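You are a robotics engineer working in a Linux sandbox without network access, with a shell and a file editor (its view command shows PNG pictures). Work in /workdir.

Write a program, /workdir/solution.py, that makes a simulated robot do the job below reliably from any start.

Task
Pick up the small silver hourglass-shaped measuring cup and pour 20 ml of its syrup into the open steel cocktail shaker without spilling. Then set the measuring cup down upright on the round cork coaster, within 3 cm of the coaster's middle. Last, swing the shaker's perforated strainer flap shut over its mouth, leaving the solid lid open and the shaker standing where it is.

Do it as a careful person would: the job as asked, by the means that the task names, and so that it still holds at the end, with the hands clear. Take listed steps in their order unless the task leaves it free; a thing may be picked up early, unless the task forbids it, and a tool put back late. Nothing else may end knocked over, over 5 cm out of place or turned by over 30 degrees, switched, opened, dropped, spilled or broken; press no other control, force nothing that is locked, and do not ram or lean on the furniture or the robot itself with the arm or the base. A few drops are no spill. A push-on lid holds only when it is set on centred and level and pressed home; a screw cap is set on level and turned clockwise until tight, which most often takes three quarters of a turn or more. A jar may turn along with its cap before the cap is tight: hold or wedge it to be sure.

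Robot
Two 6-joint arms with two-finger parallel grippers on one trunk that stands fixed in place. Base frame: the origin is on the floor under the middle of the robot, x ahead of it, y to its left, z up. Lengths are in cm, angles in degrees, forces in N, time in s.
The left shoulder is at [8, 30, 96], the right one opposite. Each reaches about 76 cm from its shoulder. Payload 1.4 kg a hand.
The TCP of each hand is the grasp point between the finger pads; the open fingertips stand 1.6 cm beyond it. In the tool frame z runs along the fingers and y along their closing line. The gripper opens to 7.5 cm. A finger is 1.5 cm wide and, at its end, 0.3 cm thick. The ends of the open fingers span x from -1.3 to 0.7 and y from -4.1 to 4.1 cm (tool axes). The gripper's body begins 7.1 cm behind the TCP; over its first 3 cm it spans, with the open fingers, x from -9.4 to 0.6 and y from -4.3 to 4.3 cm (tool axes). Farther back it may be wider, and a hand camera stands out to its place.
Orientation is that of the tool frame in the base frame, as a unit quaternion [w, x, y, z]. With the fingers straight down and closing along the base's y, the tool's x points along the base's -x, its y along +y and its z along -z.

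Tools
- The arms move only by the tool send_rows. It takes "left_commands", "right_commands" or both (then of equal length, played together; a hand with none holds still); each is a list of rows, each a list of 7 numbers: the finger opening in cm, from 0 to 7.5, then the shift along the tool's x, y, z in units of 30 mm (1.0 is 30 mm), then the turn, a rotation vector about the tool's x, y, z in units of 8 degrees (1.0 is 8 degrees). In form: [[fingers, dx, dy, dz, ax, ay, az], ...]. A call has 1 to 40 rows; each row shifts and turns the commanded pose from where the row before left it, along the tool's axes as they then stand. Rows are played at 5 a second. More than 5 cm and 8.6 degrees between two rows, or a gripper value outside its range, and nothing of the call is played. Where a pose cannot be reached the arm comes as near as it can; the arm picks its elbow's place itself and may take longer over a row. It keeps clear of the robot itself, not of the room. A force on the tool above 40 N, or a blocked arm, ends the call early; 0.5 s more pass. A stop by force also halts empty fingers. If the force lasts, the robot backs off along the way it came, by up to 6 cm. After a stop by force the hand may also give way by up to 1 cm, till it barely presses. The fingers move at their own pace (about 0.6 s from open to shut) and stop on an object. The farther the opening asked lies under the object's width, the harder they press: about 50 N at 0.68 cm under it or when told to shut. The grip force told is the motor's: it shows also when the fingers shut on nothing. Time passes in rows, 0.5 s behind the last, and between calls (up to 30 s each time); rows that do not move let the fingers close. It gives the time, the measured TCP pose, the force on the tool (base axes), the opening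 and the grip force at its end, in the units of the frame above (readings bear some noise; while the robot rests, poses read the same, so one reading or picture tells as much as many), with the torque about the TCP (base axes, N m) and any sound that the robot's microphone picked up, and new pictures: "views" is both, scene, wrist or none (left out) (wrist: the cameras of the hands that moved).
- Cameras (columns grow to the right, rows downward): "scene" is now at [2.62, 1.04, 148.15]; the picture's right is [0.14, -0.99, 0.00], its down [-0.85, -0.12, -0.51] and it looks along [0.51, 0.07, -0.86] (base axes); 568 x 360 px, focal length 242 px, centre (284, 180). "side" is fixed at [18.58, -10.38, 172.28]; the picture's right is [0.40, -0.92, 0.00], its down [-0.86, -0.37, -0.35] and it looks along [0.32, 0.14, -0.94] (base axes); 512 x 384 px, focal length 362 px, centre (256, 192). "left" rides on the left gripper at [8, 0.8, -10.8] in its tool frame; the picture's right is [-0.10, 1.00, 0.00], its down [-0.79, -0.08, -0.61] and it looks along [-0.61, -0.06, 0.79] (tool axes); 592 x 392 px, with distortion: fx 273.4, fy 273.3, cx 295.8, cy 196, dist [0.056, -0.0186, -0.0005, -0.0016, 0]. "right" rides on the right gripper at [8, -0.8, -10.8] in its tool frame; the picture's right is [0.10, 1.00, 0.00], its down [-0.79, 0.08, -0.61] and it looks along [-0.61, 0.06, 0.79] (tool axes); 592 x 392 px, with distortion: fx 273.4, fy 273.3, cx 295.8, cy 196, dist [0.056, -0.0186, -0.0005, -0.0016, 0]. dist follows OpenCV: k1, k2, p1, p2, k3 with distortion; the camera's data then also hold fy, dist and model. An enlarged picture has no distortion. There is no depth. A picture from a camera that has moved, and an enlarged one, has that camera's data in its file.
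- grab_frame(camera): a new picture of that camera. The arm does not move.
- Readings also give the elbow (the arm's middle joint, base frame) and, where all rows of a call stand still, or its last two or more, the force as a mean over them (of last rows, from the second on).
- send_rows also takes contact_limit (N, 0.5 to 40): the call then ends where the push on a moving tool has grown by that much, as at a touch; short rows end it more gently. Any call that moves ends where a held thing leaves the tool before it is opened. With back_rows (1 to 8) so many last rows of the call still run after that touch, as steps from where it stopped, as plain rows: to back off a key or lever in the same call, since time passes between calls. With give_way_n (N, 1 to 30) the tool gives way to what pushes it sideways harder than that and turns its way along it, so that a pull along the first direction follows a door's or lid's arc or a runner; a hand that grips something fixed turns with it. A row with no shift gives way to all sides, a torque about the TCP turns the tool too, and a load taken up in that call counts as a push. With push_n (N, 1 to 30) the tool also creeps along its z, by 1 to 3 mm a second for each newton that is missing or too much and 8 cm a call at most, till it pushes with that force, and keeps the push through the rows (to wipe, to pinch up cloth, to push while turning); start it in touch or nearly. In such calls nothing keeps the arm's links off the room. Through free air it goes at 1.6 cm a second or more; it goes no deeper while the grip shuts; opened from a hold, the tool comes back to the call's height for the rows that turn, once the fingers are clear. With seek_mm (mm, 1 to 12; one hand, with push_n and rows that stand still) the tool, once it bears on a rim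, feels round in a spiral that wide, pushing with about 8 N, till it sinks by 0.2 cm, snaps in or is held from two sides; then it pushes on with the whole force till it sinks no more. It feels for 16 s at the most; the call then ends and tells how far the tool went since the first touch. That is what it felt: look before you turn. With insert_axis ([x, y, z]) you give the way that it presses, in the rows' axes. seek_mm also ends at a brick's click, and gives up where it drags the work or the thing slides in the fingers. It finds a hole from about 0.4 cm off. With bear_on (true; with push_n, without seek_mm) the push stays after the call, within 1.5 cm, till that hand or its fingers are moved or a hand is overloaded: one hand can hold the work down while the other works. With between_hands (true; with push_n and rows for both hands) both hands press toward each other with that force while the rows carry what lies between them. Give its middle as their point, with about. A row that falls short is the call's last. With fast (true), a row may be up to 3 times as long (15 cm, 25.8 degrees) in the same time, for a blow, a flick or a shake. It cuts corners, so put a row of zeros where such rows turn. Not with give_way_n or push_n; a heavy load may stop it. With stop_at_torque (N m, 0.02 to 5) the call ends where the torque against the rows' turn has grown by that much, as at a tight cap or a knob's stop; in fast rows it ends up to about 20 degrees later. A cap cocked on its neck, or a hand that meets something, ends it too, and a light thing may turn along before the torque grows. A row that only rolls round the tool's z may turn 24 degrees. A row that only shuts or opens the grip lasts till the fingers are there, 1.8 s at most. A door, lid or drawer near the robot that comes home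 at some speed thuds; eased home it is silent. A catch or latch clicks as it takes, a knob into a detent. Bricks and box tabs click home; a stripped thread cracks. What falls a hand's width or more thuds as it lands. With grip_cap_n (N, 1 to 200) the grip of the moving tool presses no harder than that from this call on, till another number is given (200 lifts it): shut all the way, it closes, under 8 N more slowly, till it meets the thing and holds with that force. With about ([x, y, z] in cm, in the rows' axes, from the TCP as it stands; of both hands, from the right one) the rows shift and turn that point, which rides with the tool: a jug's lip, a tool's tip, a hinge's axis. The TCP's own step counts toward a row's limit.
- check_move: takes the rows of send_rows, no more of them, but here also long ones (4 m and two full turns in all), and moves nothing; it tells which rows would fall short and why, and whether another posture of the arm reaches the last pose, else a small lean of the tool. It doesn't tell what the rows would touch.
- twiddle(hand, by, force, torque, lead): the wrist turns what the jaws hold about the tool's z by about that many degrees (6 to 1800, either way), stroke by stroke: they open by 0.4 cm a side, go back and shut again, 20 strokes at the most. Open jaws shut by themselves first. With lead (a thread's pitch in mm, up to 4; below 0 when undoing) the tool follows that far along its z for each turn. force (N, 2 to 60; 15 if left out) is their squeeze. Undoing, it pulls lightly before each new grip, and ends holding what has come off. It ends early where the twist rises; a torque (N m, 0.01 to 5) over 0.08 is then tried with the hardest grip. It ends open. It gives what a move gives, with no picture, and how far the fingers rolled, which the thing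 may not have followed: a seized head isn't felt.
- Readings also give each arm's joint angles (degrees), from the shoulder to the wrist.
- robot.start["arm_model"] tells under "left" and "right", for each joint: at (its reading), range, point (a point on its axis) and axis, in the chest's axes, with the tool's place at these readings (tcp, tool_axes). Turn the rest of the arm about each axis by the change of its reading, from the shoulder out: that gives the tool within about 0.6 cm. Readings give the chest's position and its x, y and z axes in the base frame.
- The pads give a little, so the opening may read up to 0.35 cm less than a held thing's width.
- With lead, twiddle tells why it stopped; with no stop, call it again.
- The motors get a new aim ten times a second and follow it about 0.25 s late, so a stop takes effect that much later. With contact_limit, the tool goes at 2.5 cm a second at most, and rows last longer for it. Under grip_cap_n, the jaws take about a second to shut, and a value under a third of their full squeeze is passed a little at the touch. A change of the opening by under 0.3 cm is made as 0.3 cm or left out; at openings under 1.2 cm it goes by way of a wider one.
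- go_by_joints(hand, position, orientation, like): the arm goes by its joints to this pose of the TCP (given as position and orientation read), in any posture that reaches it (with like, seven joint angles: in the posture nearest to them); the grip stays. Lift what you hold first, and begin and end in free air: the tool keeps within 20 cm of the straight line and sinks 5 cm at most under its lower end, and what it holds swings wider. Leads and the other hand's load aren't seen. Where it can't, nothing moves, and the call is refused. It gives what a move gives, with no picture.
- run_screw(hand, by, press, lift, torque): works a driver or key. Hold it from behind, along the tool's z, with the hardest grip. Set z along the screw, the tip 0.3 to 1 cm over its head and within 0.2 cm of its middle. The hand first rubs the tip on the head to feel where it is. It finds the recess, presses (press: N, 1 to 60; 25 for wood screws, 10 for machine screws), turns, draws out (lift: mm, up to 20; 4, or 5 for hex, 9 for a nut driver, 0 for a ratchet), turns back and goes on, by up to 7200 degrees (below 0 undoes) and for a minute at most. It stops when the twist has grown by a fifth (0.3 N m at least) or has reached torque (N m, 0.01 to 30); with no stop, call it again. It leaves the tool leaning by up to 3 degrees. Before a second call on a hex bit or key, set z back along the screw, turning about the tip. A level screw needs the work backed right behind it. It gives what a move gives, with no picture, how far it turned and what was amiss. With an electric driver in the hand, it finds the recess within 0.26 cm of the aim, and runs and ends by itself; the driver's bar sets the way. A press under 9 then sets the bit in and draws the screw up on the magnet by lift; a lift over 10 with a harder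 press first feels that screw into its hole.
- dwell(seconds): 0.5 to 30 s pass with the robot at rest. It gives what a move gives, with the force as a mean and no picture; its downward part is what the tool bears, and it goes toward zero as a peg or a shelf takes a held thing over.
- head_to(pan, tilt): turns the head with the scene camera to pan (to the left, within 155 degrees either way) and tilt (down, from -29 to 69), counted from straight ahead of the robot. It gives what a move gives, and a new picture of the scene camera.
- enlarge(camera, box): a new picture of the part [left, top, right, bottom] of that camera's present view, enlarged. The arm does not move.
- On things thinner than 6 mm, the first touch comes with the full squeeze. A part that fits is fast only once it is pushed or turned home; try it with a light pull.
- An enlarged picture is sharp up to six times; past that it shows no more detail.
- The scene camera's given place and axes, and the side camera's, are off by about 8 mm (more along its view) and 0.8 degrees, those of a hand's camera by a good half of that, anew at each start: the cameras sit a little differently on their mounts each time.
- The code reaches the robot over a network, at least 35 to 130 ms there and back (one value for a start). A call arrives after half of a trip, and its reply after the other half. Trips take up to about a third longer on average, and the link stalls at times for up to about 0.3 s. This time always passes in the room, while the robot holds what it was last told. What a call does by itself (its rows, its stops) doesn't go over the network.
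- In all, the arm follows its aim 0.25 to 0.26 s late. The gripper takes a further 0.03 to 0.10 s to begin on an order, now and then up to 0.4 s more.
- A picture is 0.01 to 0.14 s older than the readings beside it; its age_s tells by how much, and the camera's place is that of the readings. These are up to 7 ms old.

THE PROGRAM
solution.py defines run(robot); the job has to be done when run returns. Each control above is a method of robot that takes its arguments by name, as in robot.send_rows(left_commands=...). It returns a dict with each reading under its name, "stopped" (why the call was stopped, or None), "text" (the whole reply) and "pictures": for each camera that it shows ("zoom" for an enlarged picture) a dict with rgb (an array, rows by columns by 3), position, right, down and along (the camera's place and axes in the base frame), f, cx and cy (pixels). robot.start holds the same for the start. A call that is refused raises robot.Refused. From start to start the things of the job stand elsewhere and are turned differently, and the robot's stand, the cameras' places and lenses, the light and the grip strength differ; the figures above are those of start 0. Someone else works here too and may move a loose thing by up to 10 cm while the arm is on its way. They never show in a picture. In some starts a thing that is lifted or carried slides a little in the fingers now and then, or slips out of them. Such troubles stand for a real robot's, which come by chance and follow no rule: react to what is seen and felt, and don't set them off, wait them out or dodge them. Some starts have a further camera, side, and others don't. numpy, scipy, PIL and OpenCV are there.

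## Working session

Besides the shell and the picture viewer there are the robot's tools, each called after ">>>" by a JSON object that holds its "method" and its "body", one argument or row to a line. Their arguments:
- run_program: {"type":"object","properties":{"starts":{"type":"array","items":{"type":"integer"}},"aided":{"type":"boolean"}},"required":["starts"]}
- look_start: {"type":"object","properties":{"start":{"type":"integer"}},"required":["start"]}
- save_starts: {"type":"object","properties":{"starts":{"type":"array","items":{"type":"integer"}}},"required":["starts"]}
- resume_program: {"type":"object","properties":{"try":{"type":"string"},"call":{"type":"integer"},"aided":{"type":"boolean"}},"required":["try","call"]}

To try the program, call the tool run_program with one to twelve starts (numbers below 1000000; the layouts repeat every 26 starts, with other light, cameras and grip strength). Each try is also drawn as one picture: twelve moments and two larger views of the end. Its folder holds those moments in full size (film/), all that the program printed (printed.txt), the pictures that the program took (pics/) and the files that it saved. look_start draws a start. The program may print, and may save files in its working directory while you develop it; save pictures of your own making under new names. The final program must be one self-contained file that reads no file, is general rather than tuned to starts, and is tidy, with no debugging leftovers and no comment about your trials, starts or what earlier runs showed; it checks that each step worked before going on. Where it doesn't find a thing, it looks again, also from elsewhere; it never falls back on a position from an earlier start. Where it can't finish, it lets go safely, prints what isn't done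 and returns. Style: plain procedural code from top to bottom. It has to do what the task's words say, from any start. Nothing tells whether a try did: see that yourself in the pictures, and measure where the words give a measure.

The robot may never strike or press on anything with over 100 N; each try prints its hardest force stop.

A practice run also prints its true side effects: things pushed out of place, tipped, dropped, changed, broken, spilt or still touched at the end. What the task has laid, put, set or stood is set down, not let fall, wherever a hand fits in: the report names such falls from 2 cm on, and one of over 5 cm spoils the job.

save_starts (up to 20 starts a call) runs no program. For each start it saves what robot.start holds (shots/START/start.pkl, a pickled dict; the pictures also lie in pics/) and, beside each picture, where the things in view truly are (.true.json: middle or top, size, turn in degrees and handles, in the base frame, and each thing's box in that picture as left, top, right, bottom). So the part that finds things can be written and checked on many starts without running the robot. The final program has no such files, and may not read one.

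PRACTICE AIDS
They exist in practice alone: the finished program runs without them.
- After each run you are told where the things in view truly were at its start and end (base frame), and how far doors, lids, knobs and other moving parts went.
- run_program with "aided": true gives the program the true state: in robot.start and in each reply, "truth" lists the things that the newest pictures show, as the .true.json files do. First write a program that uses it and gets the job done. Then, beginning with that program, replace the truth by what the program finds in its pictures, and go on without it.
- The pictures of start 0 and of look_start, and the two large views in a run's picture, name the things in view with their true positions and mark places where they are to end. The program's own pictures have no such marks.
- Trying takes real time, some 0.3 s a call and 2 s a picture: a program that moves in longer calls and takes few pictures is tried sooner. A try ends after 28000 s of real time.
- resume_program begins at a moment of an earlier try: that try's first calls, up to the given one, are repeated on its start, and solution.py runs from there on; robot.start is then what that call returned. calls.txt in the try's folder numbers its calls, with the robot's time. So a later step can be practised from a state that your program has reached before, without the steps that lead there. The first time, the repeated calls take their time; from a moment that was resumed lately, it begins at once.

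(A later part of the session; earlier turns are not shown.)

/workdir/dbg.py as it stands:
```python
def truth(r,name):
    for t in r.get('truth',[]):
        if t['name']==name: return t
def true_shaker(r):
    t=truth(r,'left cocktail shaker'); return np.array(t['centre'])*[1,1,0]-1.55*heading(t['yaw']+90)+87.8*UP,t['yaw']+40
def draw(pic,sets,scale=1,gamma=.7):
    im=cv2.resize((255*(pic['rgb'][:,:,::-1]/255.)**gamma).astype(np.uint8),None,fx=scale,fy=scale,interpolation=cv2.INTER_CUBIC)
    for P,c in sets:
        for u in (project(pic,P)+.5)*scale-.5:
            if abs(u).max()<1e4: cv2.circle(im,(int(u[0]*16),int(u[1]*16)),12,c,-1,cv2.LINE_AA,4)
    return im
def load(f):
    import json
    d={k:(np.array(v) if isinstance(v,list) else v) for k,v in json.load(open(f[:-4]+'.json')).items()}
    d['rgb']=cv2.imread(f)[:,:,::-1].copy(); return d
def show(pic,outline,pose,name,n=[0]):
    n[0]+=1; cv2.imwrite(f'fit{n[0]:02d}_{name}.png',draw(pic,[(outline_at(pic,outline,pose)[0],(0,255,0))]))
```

```bash
cd /workdir && ls && cat build.sh && wc -l parts/*.py && cat parts/00_head.py parts/10_geometry.py parts/20_vision.py
```

```text
__pycache__
build.sh
dbg.py
dev.py
e10.py
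e11.py
e12.py
e9.py
ecommon.py
exp_common.py
layouts.py
lib0.py
log.py
lv.py
mont.py
parts
pics
plan_test.py
pt2.py
runs
scenes.pkl
shaker.json
shfit.py
shots
solution.py
start0
summ.py
t1.py
t10.py
t11.py
t12.py
t13.py
t14.py
t15.py
t16.py
t17.py
t18.py
t19.py
t2.py
t20.py
t21.py
t22.py
t23.py
t24.py
t25.py
t3.py
t4.py
t5.py
t6.py
t7.py
t8.py
tab.py
v
vis.py
x1.py
x2.py
x3.py
x4.py
x5.py
#!/bin/bash
# dev build: parts + (optional experiment files) + logging
cd /workdir; cat parts/*.py dbg.py "$@" log.py > solution.py; python3 -m py_compile solution.py && python3 -m pyflakes solution.py 2>/dev/null
   73 parts/00_head.py
   77 parts/10_geometry.py
  308 parts/20_vision.py
   86 parts/30_arm.py
  116 parts/40_model.py
  183 parts/50_survey.py
  192 parts/60_plan.py
  326 parts/70_job.py
 1361 total
"""Pour 20 ml from the measuring cup into the shaker, set the cup on the coaster, shut the strainer flap.

Lengths are in cm and angles in degrees. Poses are pairs (position, axes).
"""
import cv2
import numpy as np
from scipy.ndimage import grey_erosion, map_coordinates, minimum_filter
from scipy.spatial.transform import Rotation

FORWARD, LEFT, UP = np.eye(3)
ORIGIN = np.zeros(3), np.eye(3)
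SIDE = {"left": 1, "right": -1}
OTHER = {"left": "right", "right": "left"}
DOSE = 20.0

# The measuring cup: outer radius over height.
CUP_Z = [0.0, 3.35, 3.55, 8.8]
CUP_R = [1.86, 0.885, 0.885, 2.17]
CUP_HEIGHT = CUP_Z[-1]
HELD_WIDTH = 4.2
GRIP_FORCE = 25
GRIP_PITCH = 20.0
GRIP_POINT = np.array([-0.5, 0.0, 7.9])
# The syrup in ml at levels in the cup, and how much of it the cup keeps at tilts.
LEVELS = [3.6, 4.5, 5.0, 5.5, 6.0, 6.5, 7.0, 7.5, 8.0, 8.5]
VOLUMES = [0.0, 2.0, 3.7, 5.8, 8.4, 11.5, 15.2, 19.6, 24.6, 30.4]
KEPT_TILTS = [30, 45, 60, 69, 75, 85]
KEPT = [24.0, 17.5, 10.2, 6.3, 3.8, 0.5]
POUR_TILTS = np.array([0.0, 18, 30, 42, 54, 66, 78])

# The shaker. Azimuths count from the strainer's hinge.
SHAKER_RADIUS = 3.4
SHAKER_HEIGHT = 15.8
HINGE_RADIUS = 4.2
HANDLE_AZIMUTH = 50.0
LID_AZIMUTH = 100.0
FLAP_OPEN = 102.0
# A flap's radius, its disc's and its tab's offset from the hinge, the tab's half width and where it begins.
STRAINER_SHAPE = 3.14, -0.24, 0.18, 0.8, 8.0
LID_SHAPE = 3.45, 0.17, 0.45, 1.03, 7.6
# The handle's blocks: outer radius, half width, lower and upper end.
HANDLE_BLOCKS = (6.55, 2.0, -SHAKER_HEIGHT, -6.05), (6.05, 1.65, -6.05, -1.1)
# Where a fingertip may push the strainer: the distance from the hinge, the offset along it, and a cost for the risk of missing.
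PUSH_SPOTS = np.array([(4.2, 0, 0), (5.8, 0, 0.02), (4.4, -1.6, 0.03), (4.4, 1.6, 0.03), (7.2, 0, 0.08),
                       (8.3, 0, 0.15), (8.6, -0.35, 0.3), (8.6, 0.35, 0.3)])

COASTER_RADIUS = 5.0
COASTER_HEIGHT = 0.6
TOP_HALF = (27.0, 23.0)
TOP_HEIGHT = 72.0
# For each thing: its origin's height over the top, the height and radius of a ball round it, and the least quality of a fit.
THINGS = {"shaker": (SHAKER_HEIGHT, -3.0, 14.5, 0.35), "cup": (0.0, 4.4, 7.0, 0.53),
          "coaster": (COASTER_HEIGHT, 0.0, 7.5, 0.55), "glass": (0.0, 3.0, 6.5, 0.5)}

# The arms.
UPPER_ARM = 26.4
FOREARM = 25.23
LINK = 7.38
WRIST_TO_TCP = np.array([4.34, 0.0, 16.7])
ARM_RADIUS = 4.5
FINGER_EDGES = [
    (0.84, -3.97, 0.78, 0.82, -4.37, -1.37), (0.85, -4.44, -1.67, 0.86, -6.0, -5.42),
    (0.93, -5.88, -6.37, 0.91, -4.28, -6.35), (0.75, -3.66, 0.27, 0.84, -3.99, -5.72),
    (-1.99, -3.87, 0.23, -5.23, -3.93, -4.24), (0.56, -6.01, -6.41, -1.24, -6.02, -6.4),
    (0.11, -2.99, -7.17, 0.1, -0.29, -7.15), (0.85, 3.95, 0.78, 0.81, 4.38, -1.37),
    (0.83, 4.47, -1.65, 0.8, 6.04, -5.4), (0.81, 0.78, -6.51, 0.81, 4.07, -6.49),
    (0.77, 3.64, 0.27, 0.84, 3.99, -5.72), (-2.19, 3.83, 0.12, -4.31, 3.91, -2.86)]


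class Trouble(Exception):
    """A step has not worked."""


# ---------------------------------------------------------------- geometry


def unit(v):
    return v / np.linalg.norm(v, axis=-1, keepdims=True)


def heading(azimuth):
    a = np.radians(azimuth)
    return np.array([np.cos(a), np.sin(a), 0.0])


def azimuth_of(v):
    return np.degrees(np.arctan2(v[1], v[0]))


def wrap(angle):
    return (angle + 180) % 360 - 180


def turn(vector):
    """Rotation matrix of a rotation vector in degrees."""
    return cv2.Rodrigues(np.radians(np.asarray(vector, float)))[0]


def turn_between(R0, R1):
    """Rotation vector in degrees from R0 to R1, in R0's axes."""
    return Rotation.from_matrix(R0.T @ R1).as_rotvec(degrees=True)


def tool_axes(yaw, pitch, roll=0.0):
    """Tool frame whose fingers point to an azimuth and down by a pitch."""
    return turn(yaw * UP) @ turn([0, 90 + pitch, 0]) @ turn(roll * UP)


def angle_between(a, b):
    return np.degrees(np.arccos(np.clip(unit(a) @ unit(b), -1, 1)))


def leaning_to(axis):
    """Smallest rotation that takes the vertical to this axis."""
    v = np.cross(UP, axis)
    return turn(v / max(np.linalg.norm(v), 1e-9) * angle_between(UP, axis))


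def compose(a, b):
    """Poses are pairs (position, axes); b is given in a's frame."""
    return a[0] + a[1] @ b[0], a[1] @ b[1]


def inverse(a):
    return -a[1].T @ a[0], a[1].T


def placed(pose, points):
    return pose[0] + points @ pose[1].T


def shifted(pose, by):
    return pose[0] + by, pose[1]


def between(a, b, step, angle):
    """Evenly spaced poses after a, up to and including b."""
    w = turn_between(a[1], b[1])
    n = int(max(1, np.ceil(np.linalg.norm(b[0] - a[0]) / step), np.ceil(np.linalg.norm(w) / angle)))
    return [(a[0] + (b[0] - a[0]) * k / n, a[1] @ turn(w * k / n)) for k in range(1, n + 1)]


def grid(*axes):
    return np.stack(np.meshgrid(*axes, indexing="ij"), -1).reshape(-1, len(axes))


def span(half, step):
    return np.arange(-int(half / step), int(half / step) + 1) * step


# ---------------------------------------------------------------- fitting outlines to pictures


def project(pic, X):
    d = np.asarray(X) - pic["position"]
    depth = np.maximum(d @ pic["along"], 1e-3)
    x, y = d @ pic["right"] / depth, d @ pic["down"] / depth
    if "dist" in pic:
        r2 = np.minimum(x * x + y * y, 2.5)
        k = 1 + pic["dist"][0] * r2 + pic["dist"][1] * r2 * r2
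        x, y = x * k, y * k
    return np.stack([pic["cx"] + pic["f"] * x, pic["cy"] + pic["f"] * y], -1)


def ray_of(pic, pixel):
    """Lines of sight through pixels of a picture without distortion."""
    xy = (np.asarray(pixel, float) - [pic["cx"], pic["cy"]]) / pic["f"]
    return unit(pic["along"] + xy @ np.array([pic["right"], pic["down"]]))


def size_of(pic):
    return np.array(pic["rgb"].shape[1::-1])


def in_view(pic, X, border=3):
    u = project(pic, X)
    inside = (u >= border).all(-1) & (u < size_of(pic) - border).all(-1)
    return inside & (sample(pic["mask"], u) == 0) if "mask" in pic else inside


def moved_camera(pic, pose):
    out = dict(pic, position=pose[0] + pose[1] @ pic["position"])
    out.update({k: pose[1] @ pic[k] for k in ("right", "down", "along")})
    return out


def sample(image, u):
    return map_coordinates(image, [u[..., 1], u[..., 0]], order=1, mode="nearest")


def gradient(pic):
    """Brightness gradient in units of the picture's own grain."""
    if "gradient" not in pic:
        g = cv2.GaussianBlur(np.sqrt(pic["rgb"].astype(np.float32).mean(2) + 6), (0, 0), 0.9)
        gx, gy = cv2.Sobel(g, cv2.CV_32F, 1, 0) / 8, cv2.Sobel(g, cv2.CV_32F, 0, 1) / 8
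        grain = max(np.median(np.hypot(gx, gy)), 0.02)
        pic["gradient"] = [a * (1 - pic.get("mask", 0)) / grain for a in (gx, gy)]
    return pic["gradient"]


def edge_field(pic, spread):
    """Direction of the edges round each pixel, as a vector at twice their angle."""
    if ("field", spread) not in pic:
        gx, gy = gradient(pic)
        power = gx * gx + gy * gy + 25
        c, s = (cv2.GaussianBlur(a / power, (0, 0), spread) for a in (gx * gx - gy * gy, 2 * gx * gy))
        field = np.stack([c, s], -1) / (np.hypot(c, s) + 0.6 / spread ** 0.5)[..., None]
        pic["field", spread] = np.pad(field, ((1, 1), (1, 1), (0, 0)))
    return pic["field", spread]


def edge_normals(pic, P, T):
    t = unit(project(pic, P + 0.01 * T) - project(pic, P) + 1e-12)
    return np.stack([-t[:, 1], t[:, 0]], -1)


def edge_scores(pic, P, T, shifts, spread):
    """How well the outline, points P with tangents T, lies on edges after each of the shifts."""
    field = edge_field(pic, spread)
    n = edge_normals(pic, P + shifts.mean(0), T)
    wanted = np.stack([n[:, 0] ** 2 - n[:, 1] ** 2, 2 * n[:, 0] * n[:, 1]], -1).astype(np.float32)
    scores = []
    for part in np.array_split(shifts, len(shifts) // 2000 + 1):
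        u = np.clip(np.rint(project(pic, P + part[:, None])) + 1, 0, size_of(pic) + 1).astype(int)
        scores.append(np.einsum("hpk,pk->h", field[u[..., 1], u[..., 0]], wanted))
    return np.concatenate(scores) / len(P)


def best_few(scores, places, apart, count):
    scores, picks = scores.copy(), []
    while len(picks) < count and np.isfinite(scores.max()):
        picks.append(scores.argmax())
        scores[np.linalg.norm(places - places[picks[-1]], axis=1) < apart] = -np.inf
    return picks


def outline_at(pic, outline, pose):
    """The parts of an outline that show in the picture with the thing at this pose."""
    p, R = pose
    P, T = outline((pic["position"] - p) @ R)
    return P @ R.T + p, T @ R.T


def refine(pic, outline, pose, slack, reaches=(6, 4, 3, 2, 2)):
    """Pull an outline onto the edges near it. Slack is how far it may turn about x, y and z.

    Gives the pose and the share of the outline that lies on edges.
    """
    gx, gy = gradient(pic)
    stiffness = 1 / np.maximum(np.r_[1.0, 1.0, 1.0, slack], 1e-3) ** 2
    total, quality = np.zeros(6), 0.0
    for reach in reaches:
        P, T = outline_at(pic, outline, pose)
        seen = in_view(pic, P)
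        if seen.sum() < 25:
            return pose, 0.0
        P, T = P[seen], T[seen]
        u, n, middle = project(pic, P), edge_normals(pic, P, T), P.mean(0)
        steps = span(reach, 0.25)
        sx, sy = (sample(g, u[:, None] + n[:, None] * steps[:, None]) for g in (gx, gy))
        edge = np.maximum(np.abs(sx * n[:, :1] + sy * n[:, 1:]) - np.abs(sx * n[:, 1:] - sy * n[:, :1]), 0)
        peak = np.pad(edge[:, 1:-1] * ((edge[:, 1:-1] >= edge[:, :-2]) & (edge[:, 1:-1] > edge[:, 2:])), ((0, 0), (1, 1)))
        pick = (peak / (peak + 4) * np.exp(-0.85 * (steps / reach) ** 2)).argmax(1)
        offset, strength = steps[pick], peak[np.arange(len(P)), pick] ** 2
        weight = strength / (strength + 9)
        motions = list(np.eye(3)) + [np.radians(np.cross(a, P - middle)) for a in np.eye(3)]
        J = np.stack([((project(pic, P + 1e-3 * m) - u) * n).sum(1) * 1e3 for m in motions], 1)
        x = np.zeros(6)
        for _ in range(5):
            w = 0.15 * weight / (1 + ((offset - J @ x) / (0.35 * reach)) ** 2) ** 2
            x = np.linalg.solve(J.T @ (J * w[:, None]) + np.diag(stiffness), J.T @ (w * offset) - stiffness * total)
        total += x
        pose = middle + x[:3] + turn(x[3:]) @ (pose[0] - middle), turn(x[3:]) @ pose[1]
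        quality = np.sum(weight * (np.abs(offset - J @ x) < 1.2)) / max(len(P), 0.45 * len(seen))
    return pose, quality


def best_fit(fits):
    return max(fits, key=lambda fit: fit[1])


def locate(pic, outline, pose, across, deep, slack, turns=((0, 0, 0),), tries=6):
    """Search for an outline round a pose: across and along the line of sight, and turned in the given ways."""
    guesses, scores, places = [], [], []
    middle = outline_at(pic, outline, pose)[0].mean(0)
    distance = np.linalg.norm(middle - pic["position"])
    pixel, ray = distance / pic["f"], (middle - pic["position"]) / distance
    side = unit(np.cross(pic["down"], ray))
    for k, w in enumerate(turns):
        turned = middle + turn(w) @ (pose[0] - middle), turn(w) @ pose[1]
        P, T = outline_at(pic, outline, turned)
        zoom_per_cm = P.std(0).max() * 1.7 / distance
        G = grid(span(across, 3 * pixel), span(across, 3 * pixel), span(deep, 3.5 * pixel / zoom_per_cm))
        shifts = G @ np.array([side, np.cross(ray, side), ray])
        score = edge_scores(pic, P[::2], T[::2], shifts, 2.5)
        for i in best_few(score, G * [1, 1, zoom_per_cm], 7 * pixel, tries):
            guesses.append(shifted(turned, shifts[i]))
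            scores.append(score[i])
    pose, quality = best_fit(refine(pic, outline, guesses[i], slack) for i in np.argsort(scores)[::-1][:tries])
    return best_fit([(pose, quality), refine(pic, outline, pose, slack, (5, 3, 2, 2))])


# ---------------------------------------------------------------- outlines of the things


def ring(centre, radius, step, a=FORWARD, b=LEFT, start=0, end=360):
    count = max(4, int(np.radians(end - start) * radius / step))
    t = np.radians(start + (end - start) * (np.arange(count)[:, None] + 0.5) / count)
    return centre + radius * (np.cos(t) * a + np.sin(t) * b), np.cos(t) * b - np.sin(t) * a


def line(a, b, step):
    a, b = np.array(a, float), np.array(b, float)
    count = max(2, int(np.linalg.norm(b - a) / step))
    return a + (np.arange(count)[:, None] + 0.5) / count * (b - a), np.tile(unit(b - a), (count, 1))


def polygon(corners, step):
    return [line(corners[i - 1], corners[i], step) for i in range(len(corners))]


def cone_sides(z0, r0, z1, r1, eye, step):
    cosine = (r0 + (r1 - r0) / (z1 - z0) * (eye[2] - z0)) / max(np.hypot(eye[0], eye[1]), 1e-6)
    if abs(cosine) >= 1:
        return []
    sides = [heading(azimuth_of(eye) + s * np.degrees(np.arccos(cosine))) for s in (-1, 1)]
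    return [line(r0 * d + z0 * UP, r1 * d + z1 * UP, step) for d in sides]


def joined(parts):
    return tuple(np.vstack(x) for x in zip(*parts))


def unhidden(parts, eye, solid, depth):
    P, T = joined(parts)
    clear = ~solid(P[:, None] + unit(eye - P)[:, None] * np.arange(0.15, depth, 0.2)[:, None]).any(1)
    return P[clear], T[clear]


def cup_outline(eye):
    """The cup's frame has its origin in the middle of the foot."""
    parts = [ring(z * UP, r, step) for z, r, step in zip(CUP_Z, CUP_R, (0.1, 0.2, 0.2, 0.1))]
    parts += cone_sides(CUP_Z[0], CUP_R[0], CUP_Z[1], CUP_R[1], eye, 0.2)
    parts += cone_sides(CUP_Z[2], CUP_R[2], CUP_Z[3], CUP_R[3], eye, 0.2)
    return unhidden(parts, eye, inside_cup, 9)


def inside_cup(Q):
    return np.hypot(Q[..., 0], Q[..., 1]) < np.interp(Q[..., 2], CUP_Z, CUP_R, left=-1, right=-1) - 0.01


def flap_frame(azimuth, opening):
    """Hinge point, direction to the tab, outer normal and hinge axis of a flap, from the shaker's mouth."""
    out, a = heading(azimuth), np.radians(opening)
    return HINGE_RADIUS * out, np.sin(a) * UP - np.cos(a) * out, np.cos(a) * UP + np.sin(a) * out, heading(azimuth + 90)


def flap_parts(azimuth, opening):
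    """The outlines of a flap's disc and of its tab."""
    radius, lift, tab_lift, tab_half, tab_start = LID_SHAPE if azimuth else STRAINER_SHAPE
    hinge, up, normal, axis = flap_frame(azimuth, opening)
    corners = (tab_start, -1), (tab_start, 1), (9.4, 1), (9.4, -1)
    tab = polygon([hinge + tab_lift * normal + u * up + s * tab_half * axis for u, s in corners], 0.3)
    return [ring(hinge + HINGE_RADIUS * up + lift * normal, radius, 0.3, up, axis), joined(tab)]


def inside_shaker(Q, opening):
    z, radial, lateral = Q[..., 2], Q @ heading(HANDLE_AZIMUTH), np.abs(Q @ heading(HANDLE_AZIMUTH + 90))
    inside = (Q[..., 0] ** 2 + Q[..., 1] ** 2 < 3.3 ** 2) & (z < -0.3)
    for far, half, _, high in HANDLE_BLOCKS:
        inside |= (radial > 3.5) & (radial < far - 0.03) & (lateral < half - 0.03) & (z < high - 0.03)
    for azimuth, angle, (radius, lift, *_) in (0, opening, STRAINER_SHAPE), (LID_AZIMUTH, FLAP_OPEN, LID_SHAPE):
        hinge, up, normal, _ = flap_frame(azimuth, angle)
        d = Q - (hinge + HINGE_RADIUS * up + lift * normal)
        inside |= (np.abs(d @ normal) < 0.11) & (np.einsum("...k,...k->...", d, d) < (radius - 0.3) ** 2)
    return inside


def shaker_outline(eye, opening=FLAP_OPEN):
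    """The shaker's frame has its origin in the middle of the mouth and x toward the strainer's hinge."""
    parts = [ring(0.05 * UP, 3.36, 0.3), ring(-15.1 * UP, 3.3, 0.35), ring(-SHAKER_HEIGHT * UP, 3.3, 0.8)]
    parts += cone_sides(-15, 3.35, -0.3, 3.35, eye, 0.4) + flap_parts(0, opening) + flap_parts(LID_AZIMUTH, FLAP_OPEN)
    parts += [line(3.35 * heading(a) - 13.45 * UP, 3.35 * heading(a) - 2.35 * UP, 0.4) for a in (175.3, 226.6)]
    parts += [ring(z * UP, 3.35, 0.4, start=175.3, end=226.6) for z in (-13.45, -2.35)]
    out, side = heading(HANDLE_AZIMUTH), heading(HANDLE_AZIMUTH + 90)
    for far, half, low, high in HANDLE_BLOCKS:
        corners = np.array([r * out + s * half * side for r, s in ((3.45, -1), (far, -1), (far, 1), (3.45, 1))])
        parts += polygon(corners + high * UP, 0.5) + [line(c + low * UP, c + high * UP, 0.5) for c in corners]
    return unhidden(parts, eye, lambda Q: inside_shaker(Q, opening), 16)


def tin_outline(eye):
    """What shows of the shaker whichever way it is turned."""
    return joined([ring(0.05 * UP, 3.36, 0.4), ring(-SHAKER_HEIGHT * UP, 3.3, 0.4, start=azimuth_of(eye) - 90, end=azimuth_of(eye) + 90)]
                  + cone_sides(-15, 3.35, -0.3, 3.35, eye, 0.6))


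def coaster_outline(eye):
    return ring(0 * UP, COASTER_RADIUS, 0.25)


def glass_outline(eye):
    return joined([ring(6 * UP, 2.45, 0.25), ring(0 * UP, 1.75, 0.6)] + cone_sides(0, 1.75, 6, 2.45, eye, 0.5))


def top_outline(eye):
    """The worktop and the cabinet beside it. The frame is in the top's middle, with x toward the wall."""
    x, y = TOP_HALF
    parts = polygon([(x, y, 0), (-x, y, 0), (-x, -y, 0), (x, -y, 0)], 1.0)
    return joined(parts + [line((-18, -32.6, 14), (26, -32.6, 14), 1.5)])


def finger_outline(hand):
    """The edges of the open fingers that the hand's camera sees, in the tool frame."""
    P, T = joined([line(e[:3], e[3:], 0.15) for e in FINGER_EDGES])
    mirror = [1, SIDE[hand], 1]
    return lambda eye: (P * mirror, T * mirror)


def outline_of(scene, name):
    return {"cup": cup_outline, "coaster": coaster_outline, "glass": glass_outline,
            "shaker": lambda eye: shaker_outline(eye, scene["opening"])}[name]


# ---------------------------------------------------------------- reading the syrup's level and the strainer's angle


def peak_of(values, places):
    k = values.argmax()
    weights = np.maximum(values - values[k] / 2, 0) * (np.abs(np.arange(len(values)) - k) < 7)
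    return weights @ places / max(weights.sum(), 1e-9), values[k]


def syrup_level(pic, cup):
    """The height in the cup at which its far inner wall turns dark, and the strength of that edge."""
    eye = placed(inverse(cup), pic["position"])
    z = np.arange(8.5, 3.6, -0.02)
    around = np.array([heading(azimuth_of(-eye) + a) for a in span(50, 2)])
    wall = (np.interp(z, CUP_Z, CUP_R) - 0.06)[:, None, None] * around + z[:, None, None] * UP
    shade = sample(np.log(pic["rgb"].mean(2) + 10), project(pic, placed(cup, wall)))
    return peak_of(np.median(shade[:-8] - shade[8:], 1), z[4:-4])


def strainer_angle(pic, shaker):
    """The angle at which the strainer's disc and tab lie best on edges, and how well they do."""
    eye, angles, scores = placed(inverse(shaker), pic["position"]), np.arange(-2, 107, 1.0), []
    shifts = grid(span(0.1, 0.1), span(0.1, 0.1), [0.0])
    for angle in angles:
        score = 0
        for part in flap_parts(0, angle):
            P, T = unhidden([part], eye, lambda Q: inside_shaker(Q, angle), 16)
            if len(P):
                share = len(P) / max(len(P), 0.6 * len(part[0]))
                score = score + share * edge_scores(pic, placed(shaker, P), T @ shaker[1].T, shifts, 1.2) / 2
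        scores.append(np.max(score))
    return max(angles[np.argmax(scores)], 0), max(scores)
```

```bash
cd /workdir && cat parts/30_arm.py parts/40_model.py
```

```text
# ---------------------------------------------------------------- moving


def read_pose(reply, hand):
    w, x, y, z = reply[hand + "_orientation"]
    return np.array(reply[hand + "_position"], float), Rotation.from_quat([x, y, z, w]).as_matrix()


def new_arm(robot, hand):
    """What is known of an arm. Its camera's true seat is taken from where the fingers show."""
    pose = read_pose(robot.start, hand)
    view = moved_camera(robot.start["pictures"][hand], inverse(pose))
    seat, quality = locate(dict(view), finger_outline(hand), ORIGIN, 1.6, 3.0, [0.3] * 3)
    return {"hand": hand, "aim": pose, "pose": pose, "lead": ORIGIN, "opening": 7.5, "width": 7.5, "cup": None,
            "way_back": [], "view": view, "seat": inverse(seat) if quality > 0.45 else ORIGIN}


def rows_along(start, poses, opening):
    rows = []
    for pose in poses:
        shift, twist = (pose[0] - start[0]) @ start[1], turn_between(start[1], pose[1])
        rows.append([float(v) for v in (opening, *(shift / 3), *(twist / 8))])
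        start = pose
    return rows


def play(robot, arm, poses, **options):
    """Go through poses, one a row, and check that the arm got there."""
    hand = arm["hand"]
    for first in range(0, len(poses), 40):
        part = poses[first:first + 40]
        reply = robot.send_rows(**{hand + "_commands": rows_along(arm["aim"], part, arm["opening"])}, **options)
        arm["aim"], arm["pose"], arm["width"] = part[-1], read_pose(reply, hand), reply[hand + "_gripper_width"]
        LOG("rows", hand, len(part), reply)
        if (reply["stopped"] or np.linalg.norm(arm["pose"][0] - arm["aim"][0]) > 3.5
                or np.linalg.norm(turn_between(arm["pose"][1], arm["aim"][1])) > 8):
            arm["aim"], arm["lead"] = arm["pose"], ORIGIN
            raise Trouble(f"the {hand} arm didn't get through: {reply['stopped'] or 'it fell short'}")


def move(robot, arm, waypoints, step=2.0, angle=6.0, rest=1):
    """Go on straight lines through waypoints, with a gentle start and stop. The aim leads as last trimmed."""
    poses = [arm["aim"]]
    for p, R in waypoints:
        poses += between(poses[-1], (p + arm["lead"][0], arm["lead"][1] @ R), step / 4, angle / 4)
    marks, last = [0], len(poses) - 1
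    while marks[-1] < last:
        marks.append(marks[-1] + min(4, len(marks), (last - marks[-1] + 2) // 2, last - marks[-1]))
    play(robot, arm, [poses[k] for k in marks[1:]] + poses[-1:] * rest)


def trim(robot, arm, goal, within=0.25, angle=1.0):
    """Let the aim lead by as much as the soft joints leave the hand short of its goal."""
    for _ in range(4):
        miss, twist = goal[0] - arm["pose"][0], goal[1] @ turn_between(arm["pose"][1], goal[1])
        if np.linalg.norm(miss) < within and np.linalg.norm(twist) < angle:
            return
        lead = arm["lead"][0] + 0.8 * miss, turn_between(np.eye(3), arm["lead"][1]) + 0.8 * twist
        arm["lead"] = np.clip(lead[0], -1.8, 1.8), turn(np.clip(lead[1], -3, 3))
        move(robot, arm, [goal])


def go_to(robot, arm, goal, step=1.2, **exactness):
    move(robot, arm, [goal], step)
    trim(robot, arm, goal, **exactness)


def press_down(robot, arm, height):
    """Sink in small steps till the hand stops following; that should be with the TCP near this height."""
    heights = [arm["pose"][0][2]]
    while heights[-1] > height - 2.0:
        play(robot, arm, [shifted(arm["aim"], -0.3 * UP)] * 2)
        heights.append(arm["pose"][0][2])
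        steps = 3 if heights[-1] < height + 0.7 else 6
        if len(heights) > steps and heights[-steps - 1] - heights[-1] < 0.1 * steps:
            LOG("pressed", np.array(heights) - height)
            return play(robot, arm, [shifted(arm["aim"], 0.15 * steps * UP)] * 2)
    raise Trouble("the hand found nothing to bear on")


def set_fingers(robot, arm, opening, rows=4, **options):
    if opening != arm["opening"]:
        arm["opening"] = opening
        play(robot, arm, [arm["aim"]] * rows, **options)


# ---------------------------------------------------------------- reach and clearance


def posture(hand, p, R):
    """For tool poses: the room left to the joints' limits (degrees) and points along the arm."""
    base = np.array([6.0, 30.0 * SIDE[hand], 96.0])
    wrist = p - R @ WRIST_TO_TCP
    out = unit((wrist - base) * [1, 1, 0])
    left = np.cross(UP, out)
    z = R[:, :, 2]
    link = np.arctan2((z * out).sum(1), z[:, 2]) % (2 * np.pi)
    swing = np.degrees(np.arcsin(np.clip((z * left).sum(1), -1, 1)))
    roll = np.degrees(np.arctan2((R[:, :, 0] * left).sum(1), (R[:, :, 1] * left).sum(1)))
    knuckle = wrist - LINK * (np.sin(link)[:, None] * out + np.cos(link)[:, None] * UP)
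    shoulder = base + 2 * out
    far, high = ((knuckle - shoulder) * out).sum(1), (knuckle - shoulder)[:, 2]
    length = np.hypot(far, high)
    bend = np.arccos(np.clip((length ** 2 - UPPER_ARM ** 2 - FOREARM ** 2) / (2 * UPPER_ARM * FOREARM), -1, 1))
    lean = np.arctan2(far, high) - np.arctan2(FOREARM * np.sin(bend), UPPER_ARM + FOREARM * np.cos(bend))
    elbow = shoulder + UPPER_ARM * (np.sin(lean)[:, None] * out + np.cos(lean)[:, None] * UP)
    spare = np.min([7 * (UPPER_ARM + FOREARM - 0.3 - length), 150 - np.degrees(bend),
                    86 - np.abs(np.degrees(link - lean - bend)), 80 - np.abs(swing), 114 - np.abs(roll)], 0)
    joints = [wrist, knuckle] + [knuckle + (elbow - knuckle) * t for t in (0.25, 0.5, 0.75, 1.0)]
    return spare, np.stack(joints, 1)


def finger_points(width, step=1.5):
    """Points along the edges of both fingers, in the tool frame."""
    z = np.arange(1.5, -6.1, -step)
    thick = np.interp(z, [-6.0, -1.4, 1.5], [2.3, 0.62, 0.3])
    back = np.interp(z, [-6.0, -4.2, 0.2, 1.5], [-9.0, -5.2, -2.0, -1.3])
    edges = (0.8 + 0 * z, thick), ((back + 0.8) / 2, 0.8 * thick), (back, 0.2 + 0.25 * thick)
    return np.vstack([np.stack([x, s * (width / 2 + y), z], 1) for s in (-1, 1) for x, y in edges])


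def body_points():
    """Points on the hull of the gripper's body and its camera, in the tool frame."""
    body = grid([-9.4, -6.1, -2.7], [-4.3, -1.5, 1.5, 4.3], [-7.1, -10.1])
    underside = grid([0.6], np.linspace(-4.3, 4.3, 6), [-7.1, -8.6, -10.1])
    motor = grid([-7.0, -1.7], [-2.3, 2.3], [-13.0])
    stalk = [(x, 0, -12.3) for x in (1.0, 3.5, 6.0)]
    camera = grid([8.0, 10.6], [-2.0, 2.0], [-11.0, -13.8])
    return np.vstack([body, underside, motor, stalk, camera])


def cup_points(pose, heights=(0, 6.0, CUP_HEIGHT)):
    """Points on the hull of the measuring cup."""
    return placed(pose, np.vstack([ring(z * UP, np.interp(z, CUP_Z, CUP_R), 1.3)[0] for z in heights]))


def hand_points(width, cup=None):
    """The hull of a hand and of the cup that it may hold."""
    return np.vstack([finger_points(width), body_points()] + ([] if cup is None else [cup_points(cup)]))


def outside_both(a, b):
    """Distance from a solid, given the distances along two of its independent directions."""
    return np.hypot(np.maximum(a, 0), np.maximum(b, 0)) + np.minimum(np.maximum(a, b), 0)


def outside_column(P, foot, radius, height):
    x, y, z = np.moveaxis(P - foot, -1, 0)
    return outside_both(np.hypot(x, y) - radius, np.abs(z - height / 2) - height / 2)


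def outside_flap(Q, azimuth, opening, radius, dome):
    hinge, up, normal, axis = flap_frame(azimuth, opening)
    u, s, w = ((Q - hinge) @ direction for direction in (up, axis, normal))
    off_centre = np.hypot(u - HINGE_RADIUS, s)
    disc = outside_both(off_centre - radius, np.maximum(-0.3 - w, w - 0.3 - dome * np.maximum(1 - off_centre ** 2 / radius ** 2, 0)))
    tab = outside_both(outside_both(np.abs(u - 8.2) - 1.2, np.abs(s) - 1.0), np.abs(w - 0.3) - 0.2)
    return np.minimum(disc, tab)


def outside_things(P, scene, ignore):
    """Distance of points from the wall, its switch, the neighbouring cabinet, the robot's deck and the things."""
    u, v, z = np.moveaxis(placed(inverse(scene["top"]), P), -1, 0)
    Q, foot = placed(inverse(scene["shaker"]), P), -SHAKER_HEIGHT * UP
    gaps = [27 - u, np.maximum(v + 22.5, 19 - u), np.maximum(v + 31, np.maximum(-27 - u, z - 15.5)),
            np.maximum(P[..., 0] - 16, P[..., 2] - 89), outside_flap(Q, LID_AZIMUTH, FLAP_OPEN, 3.5, 1.2)]
    if "tin" not in ignore:
        gaps.append(outside_column(Q, foot, SHAKER_RADIUS, SHAKER_HEIGHT))
        gaps.append(outside_column(Q, foot + 5 * heading(HANDLE_AZIMUTH), 2.1, SHAKER_HEIGHT - 0.8))
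    if "strainer" not in ignore:
        gaps.append(outside_flap(Q, 0, scene["opening"], 3.2, 0))
    if "glass" in scene:
        gaps.append(outside_column(P, scene["glass"][0], 2.7, 6))
    if "cup" in scene and "cup" not in ignore:
        gaps.append(outside_column(P, scene["cup"][0], CUP_R[-1], CUP_HEIGHT))
    if "top" not in ignore:
        gaps.append(z)
    return np.min(gaps, 0)


def merit(hand, poses, scene, points, gaps, ignore=()):
    """For each tool pose: below 0 if it is out of reach or too close to something, up to 1 if it is comfortable.

    Gaps are the least and the wanted clearance.
    """
    p, R = (np.array(x) for x in zip(*poses))
    spare, joints = posture(hand, p, R)
    rating = np.minimum(spare / 15, 1)
    near = np.flatnonzero(rating > -0.3)
    for part in np.array_split(near, len(near) // 500 + 1):
        P = p[part, None] + points @ R[part].transpose(0, 2, 1)
        other_hand = outside_column(P, parked(OTHER[hand])[0] - 2 * UP, 10, 32)
        gap = np.minimum(np.minimum(outside_things(P, scene, ignore), other_hand).min(1),
                         outside_things(joints[part], scene, ignore).min(1) - ARM_RADIUS)
        rating[part] = np.minimum(rating[part], (gap - gaps[0]) / (gaps[1] - gaps[0]))
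    return np.where(spare / 15 > -0.3, rating, rating - 5)


def parked(hand):
    return np.array([28.0, 34.0 * SIDE[hand], 95.0]), tool_axes(0, 80)
```

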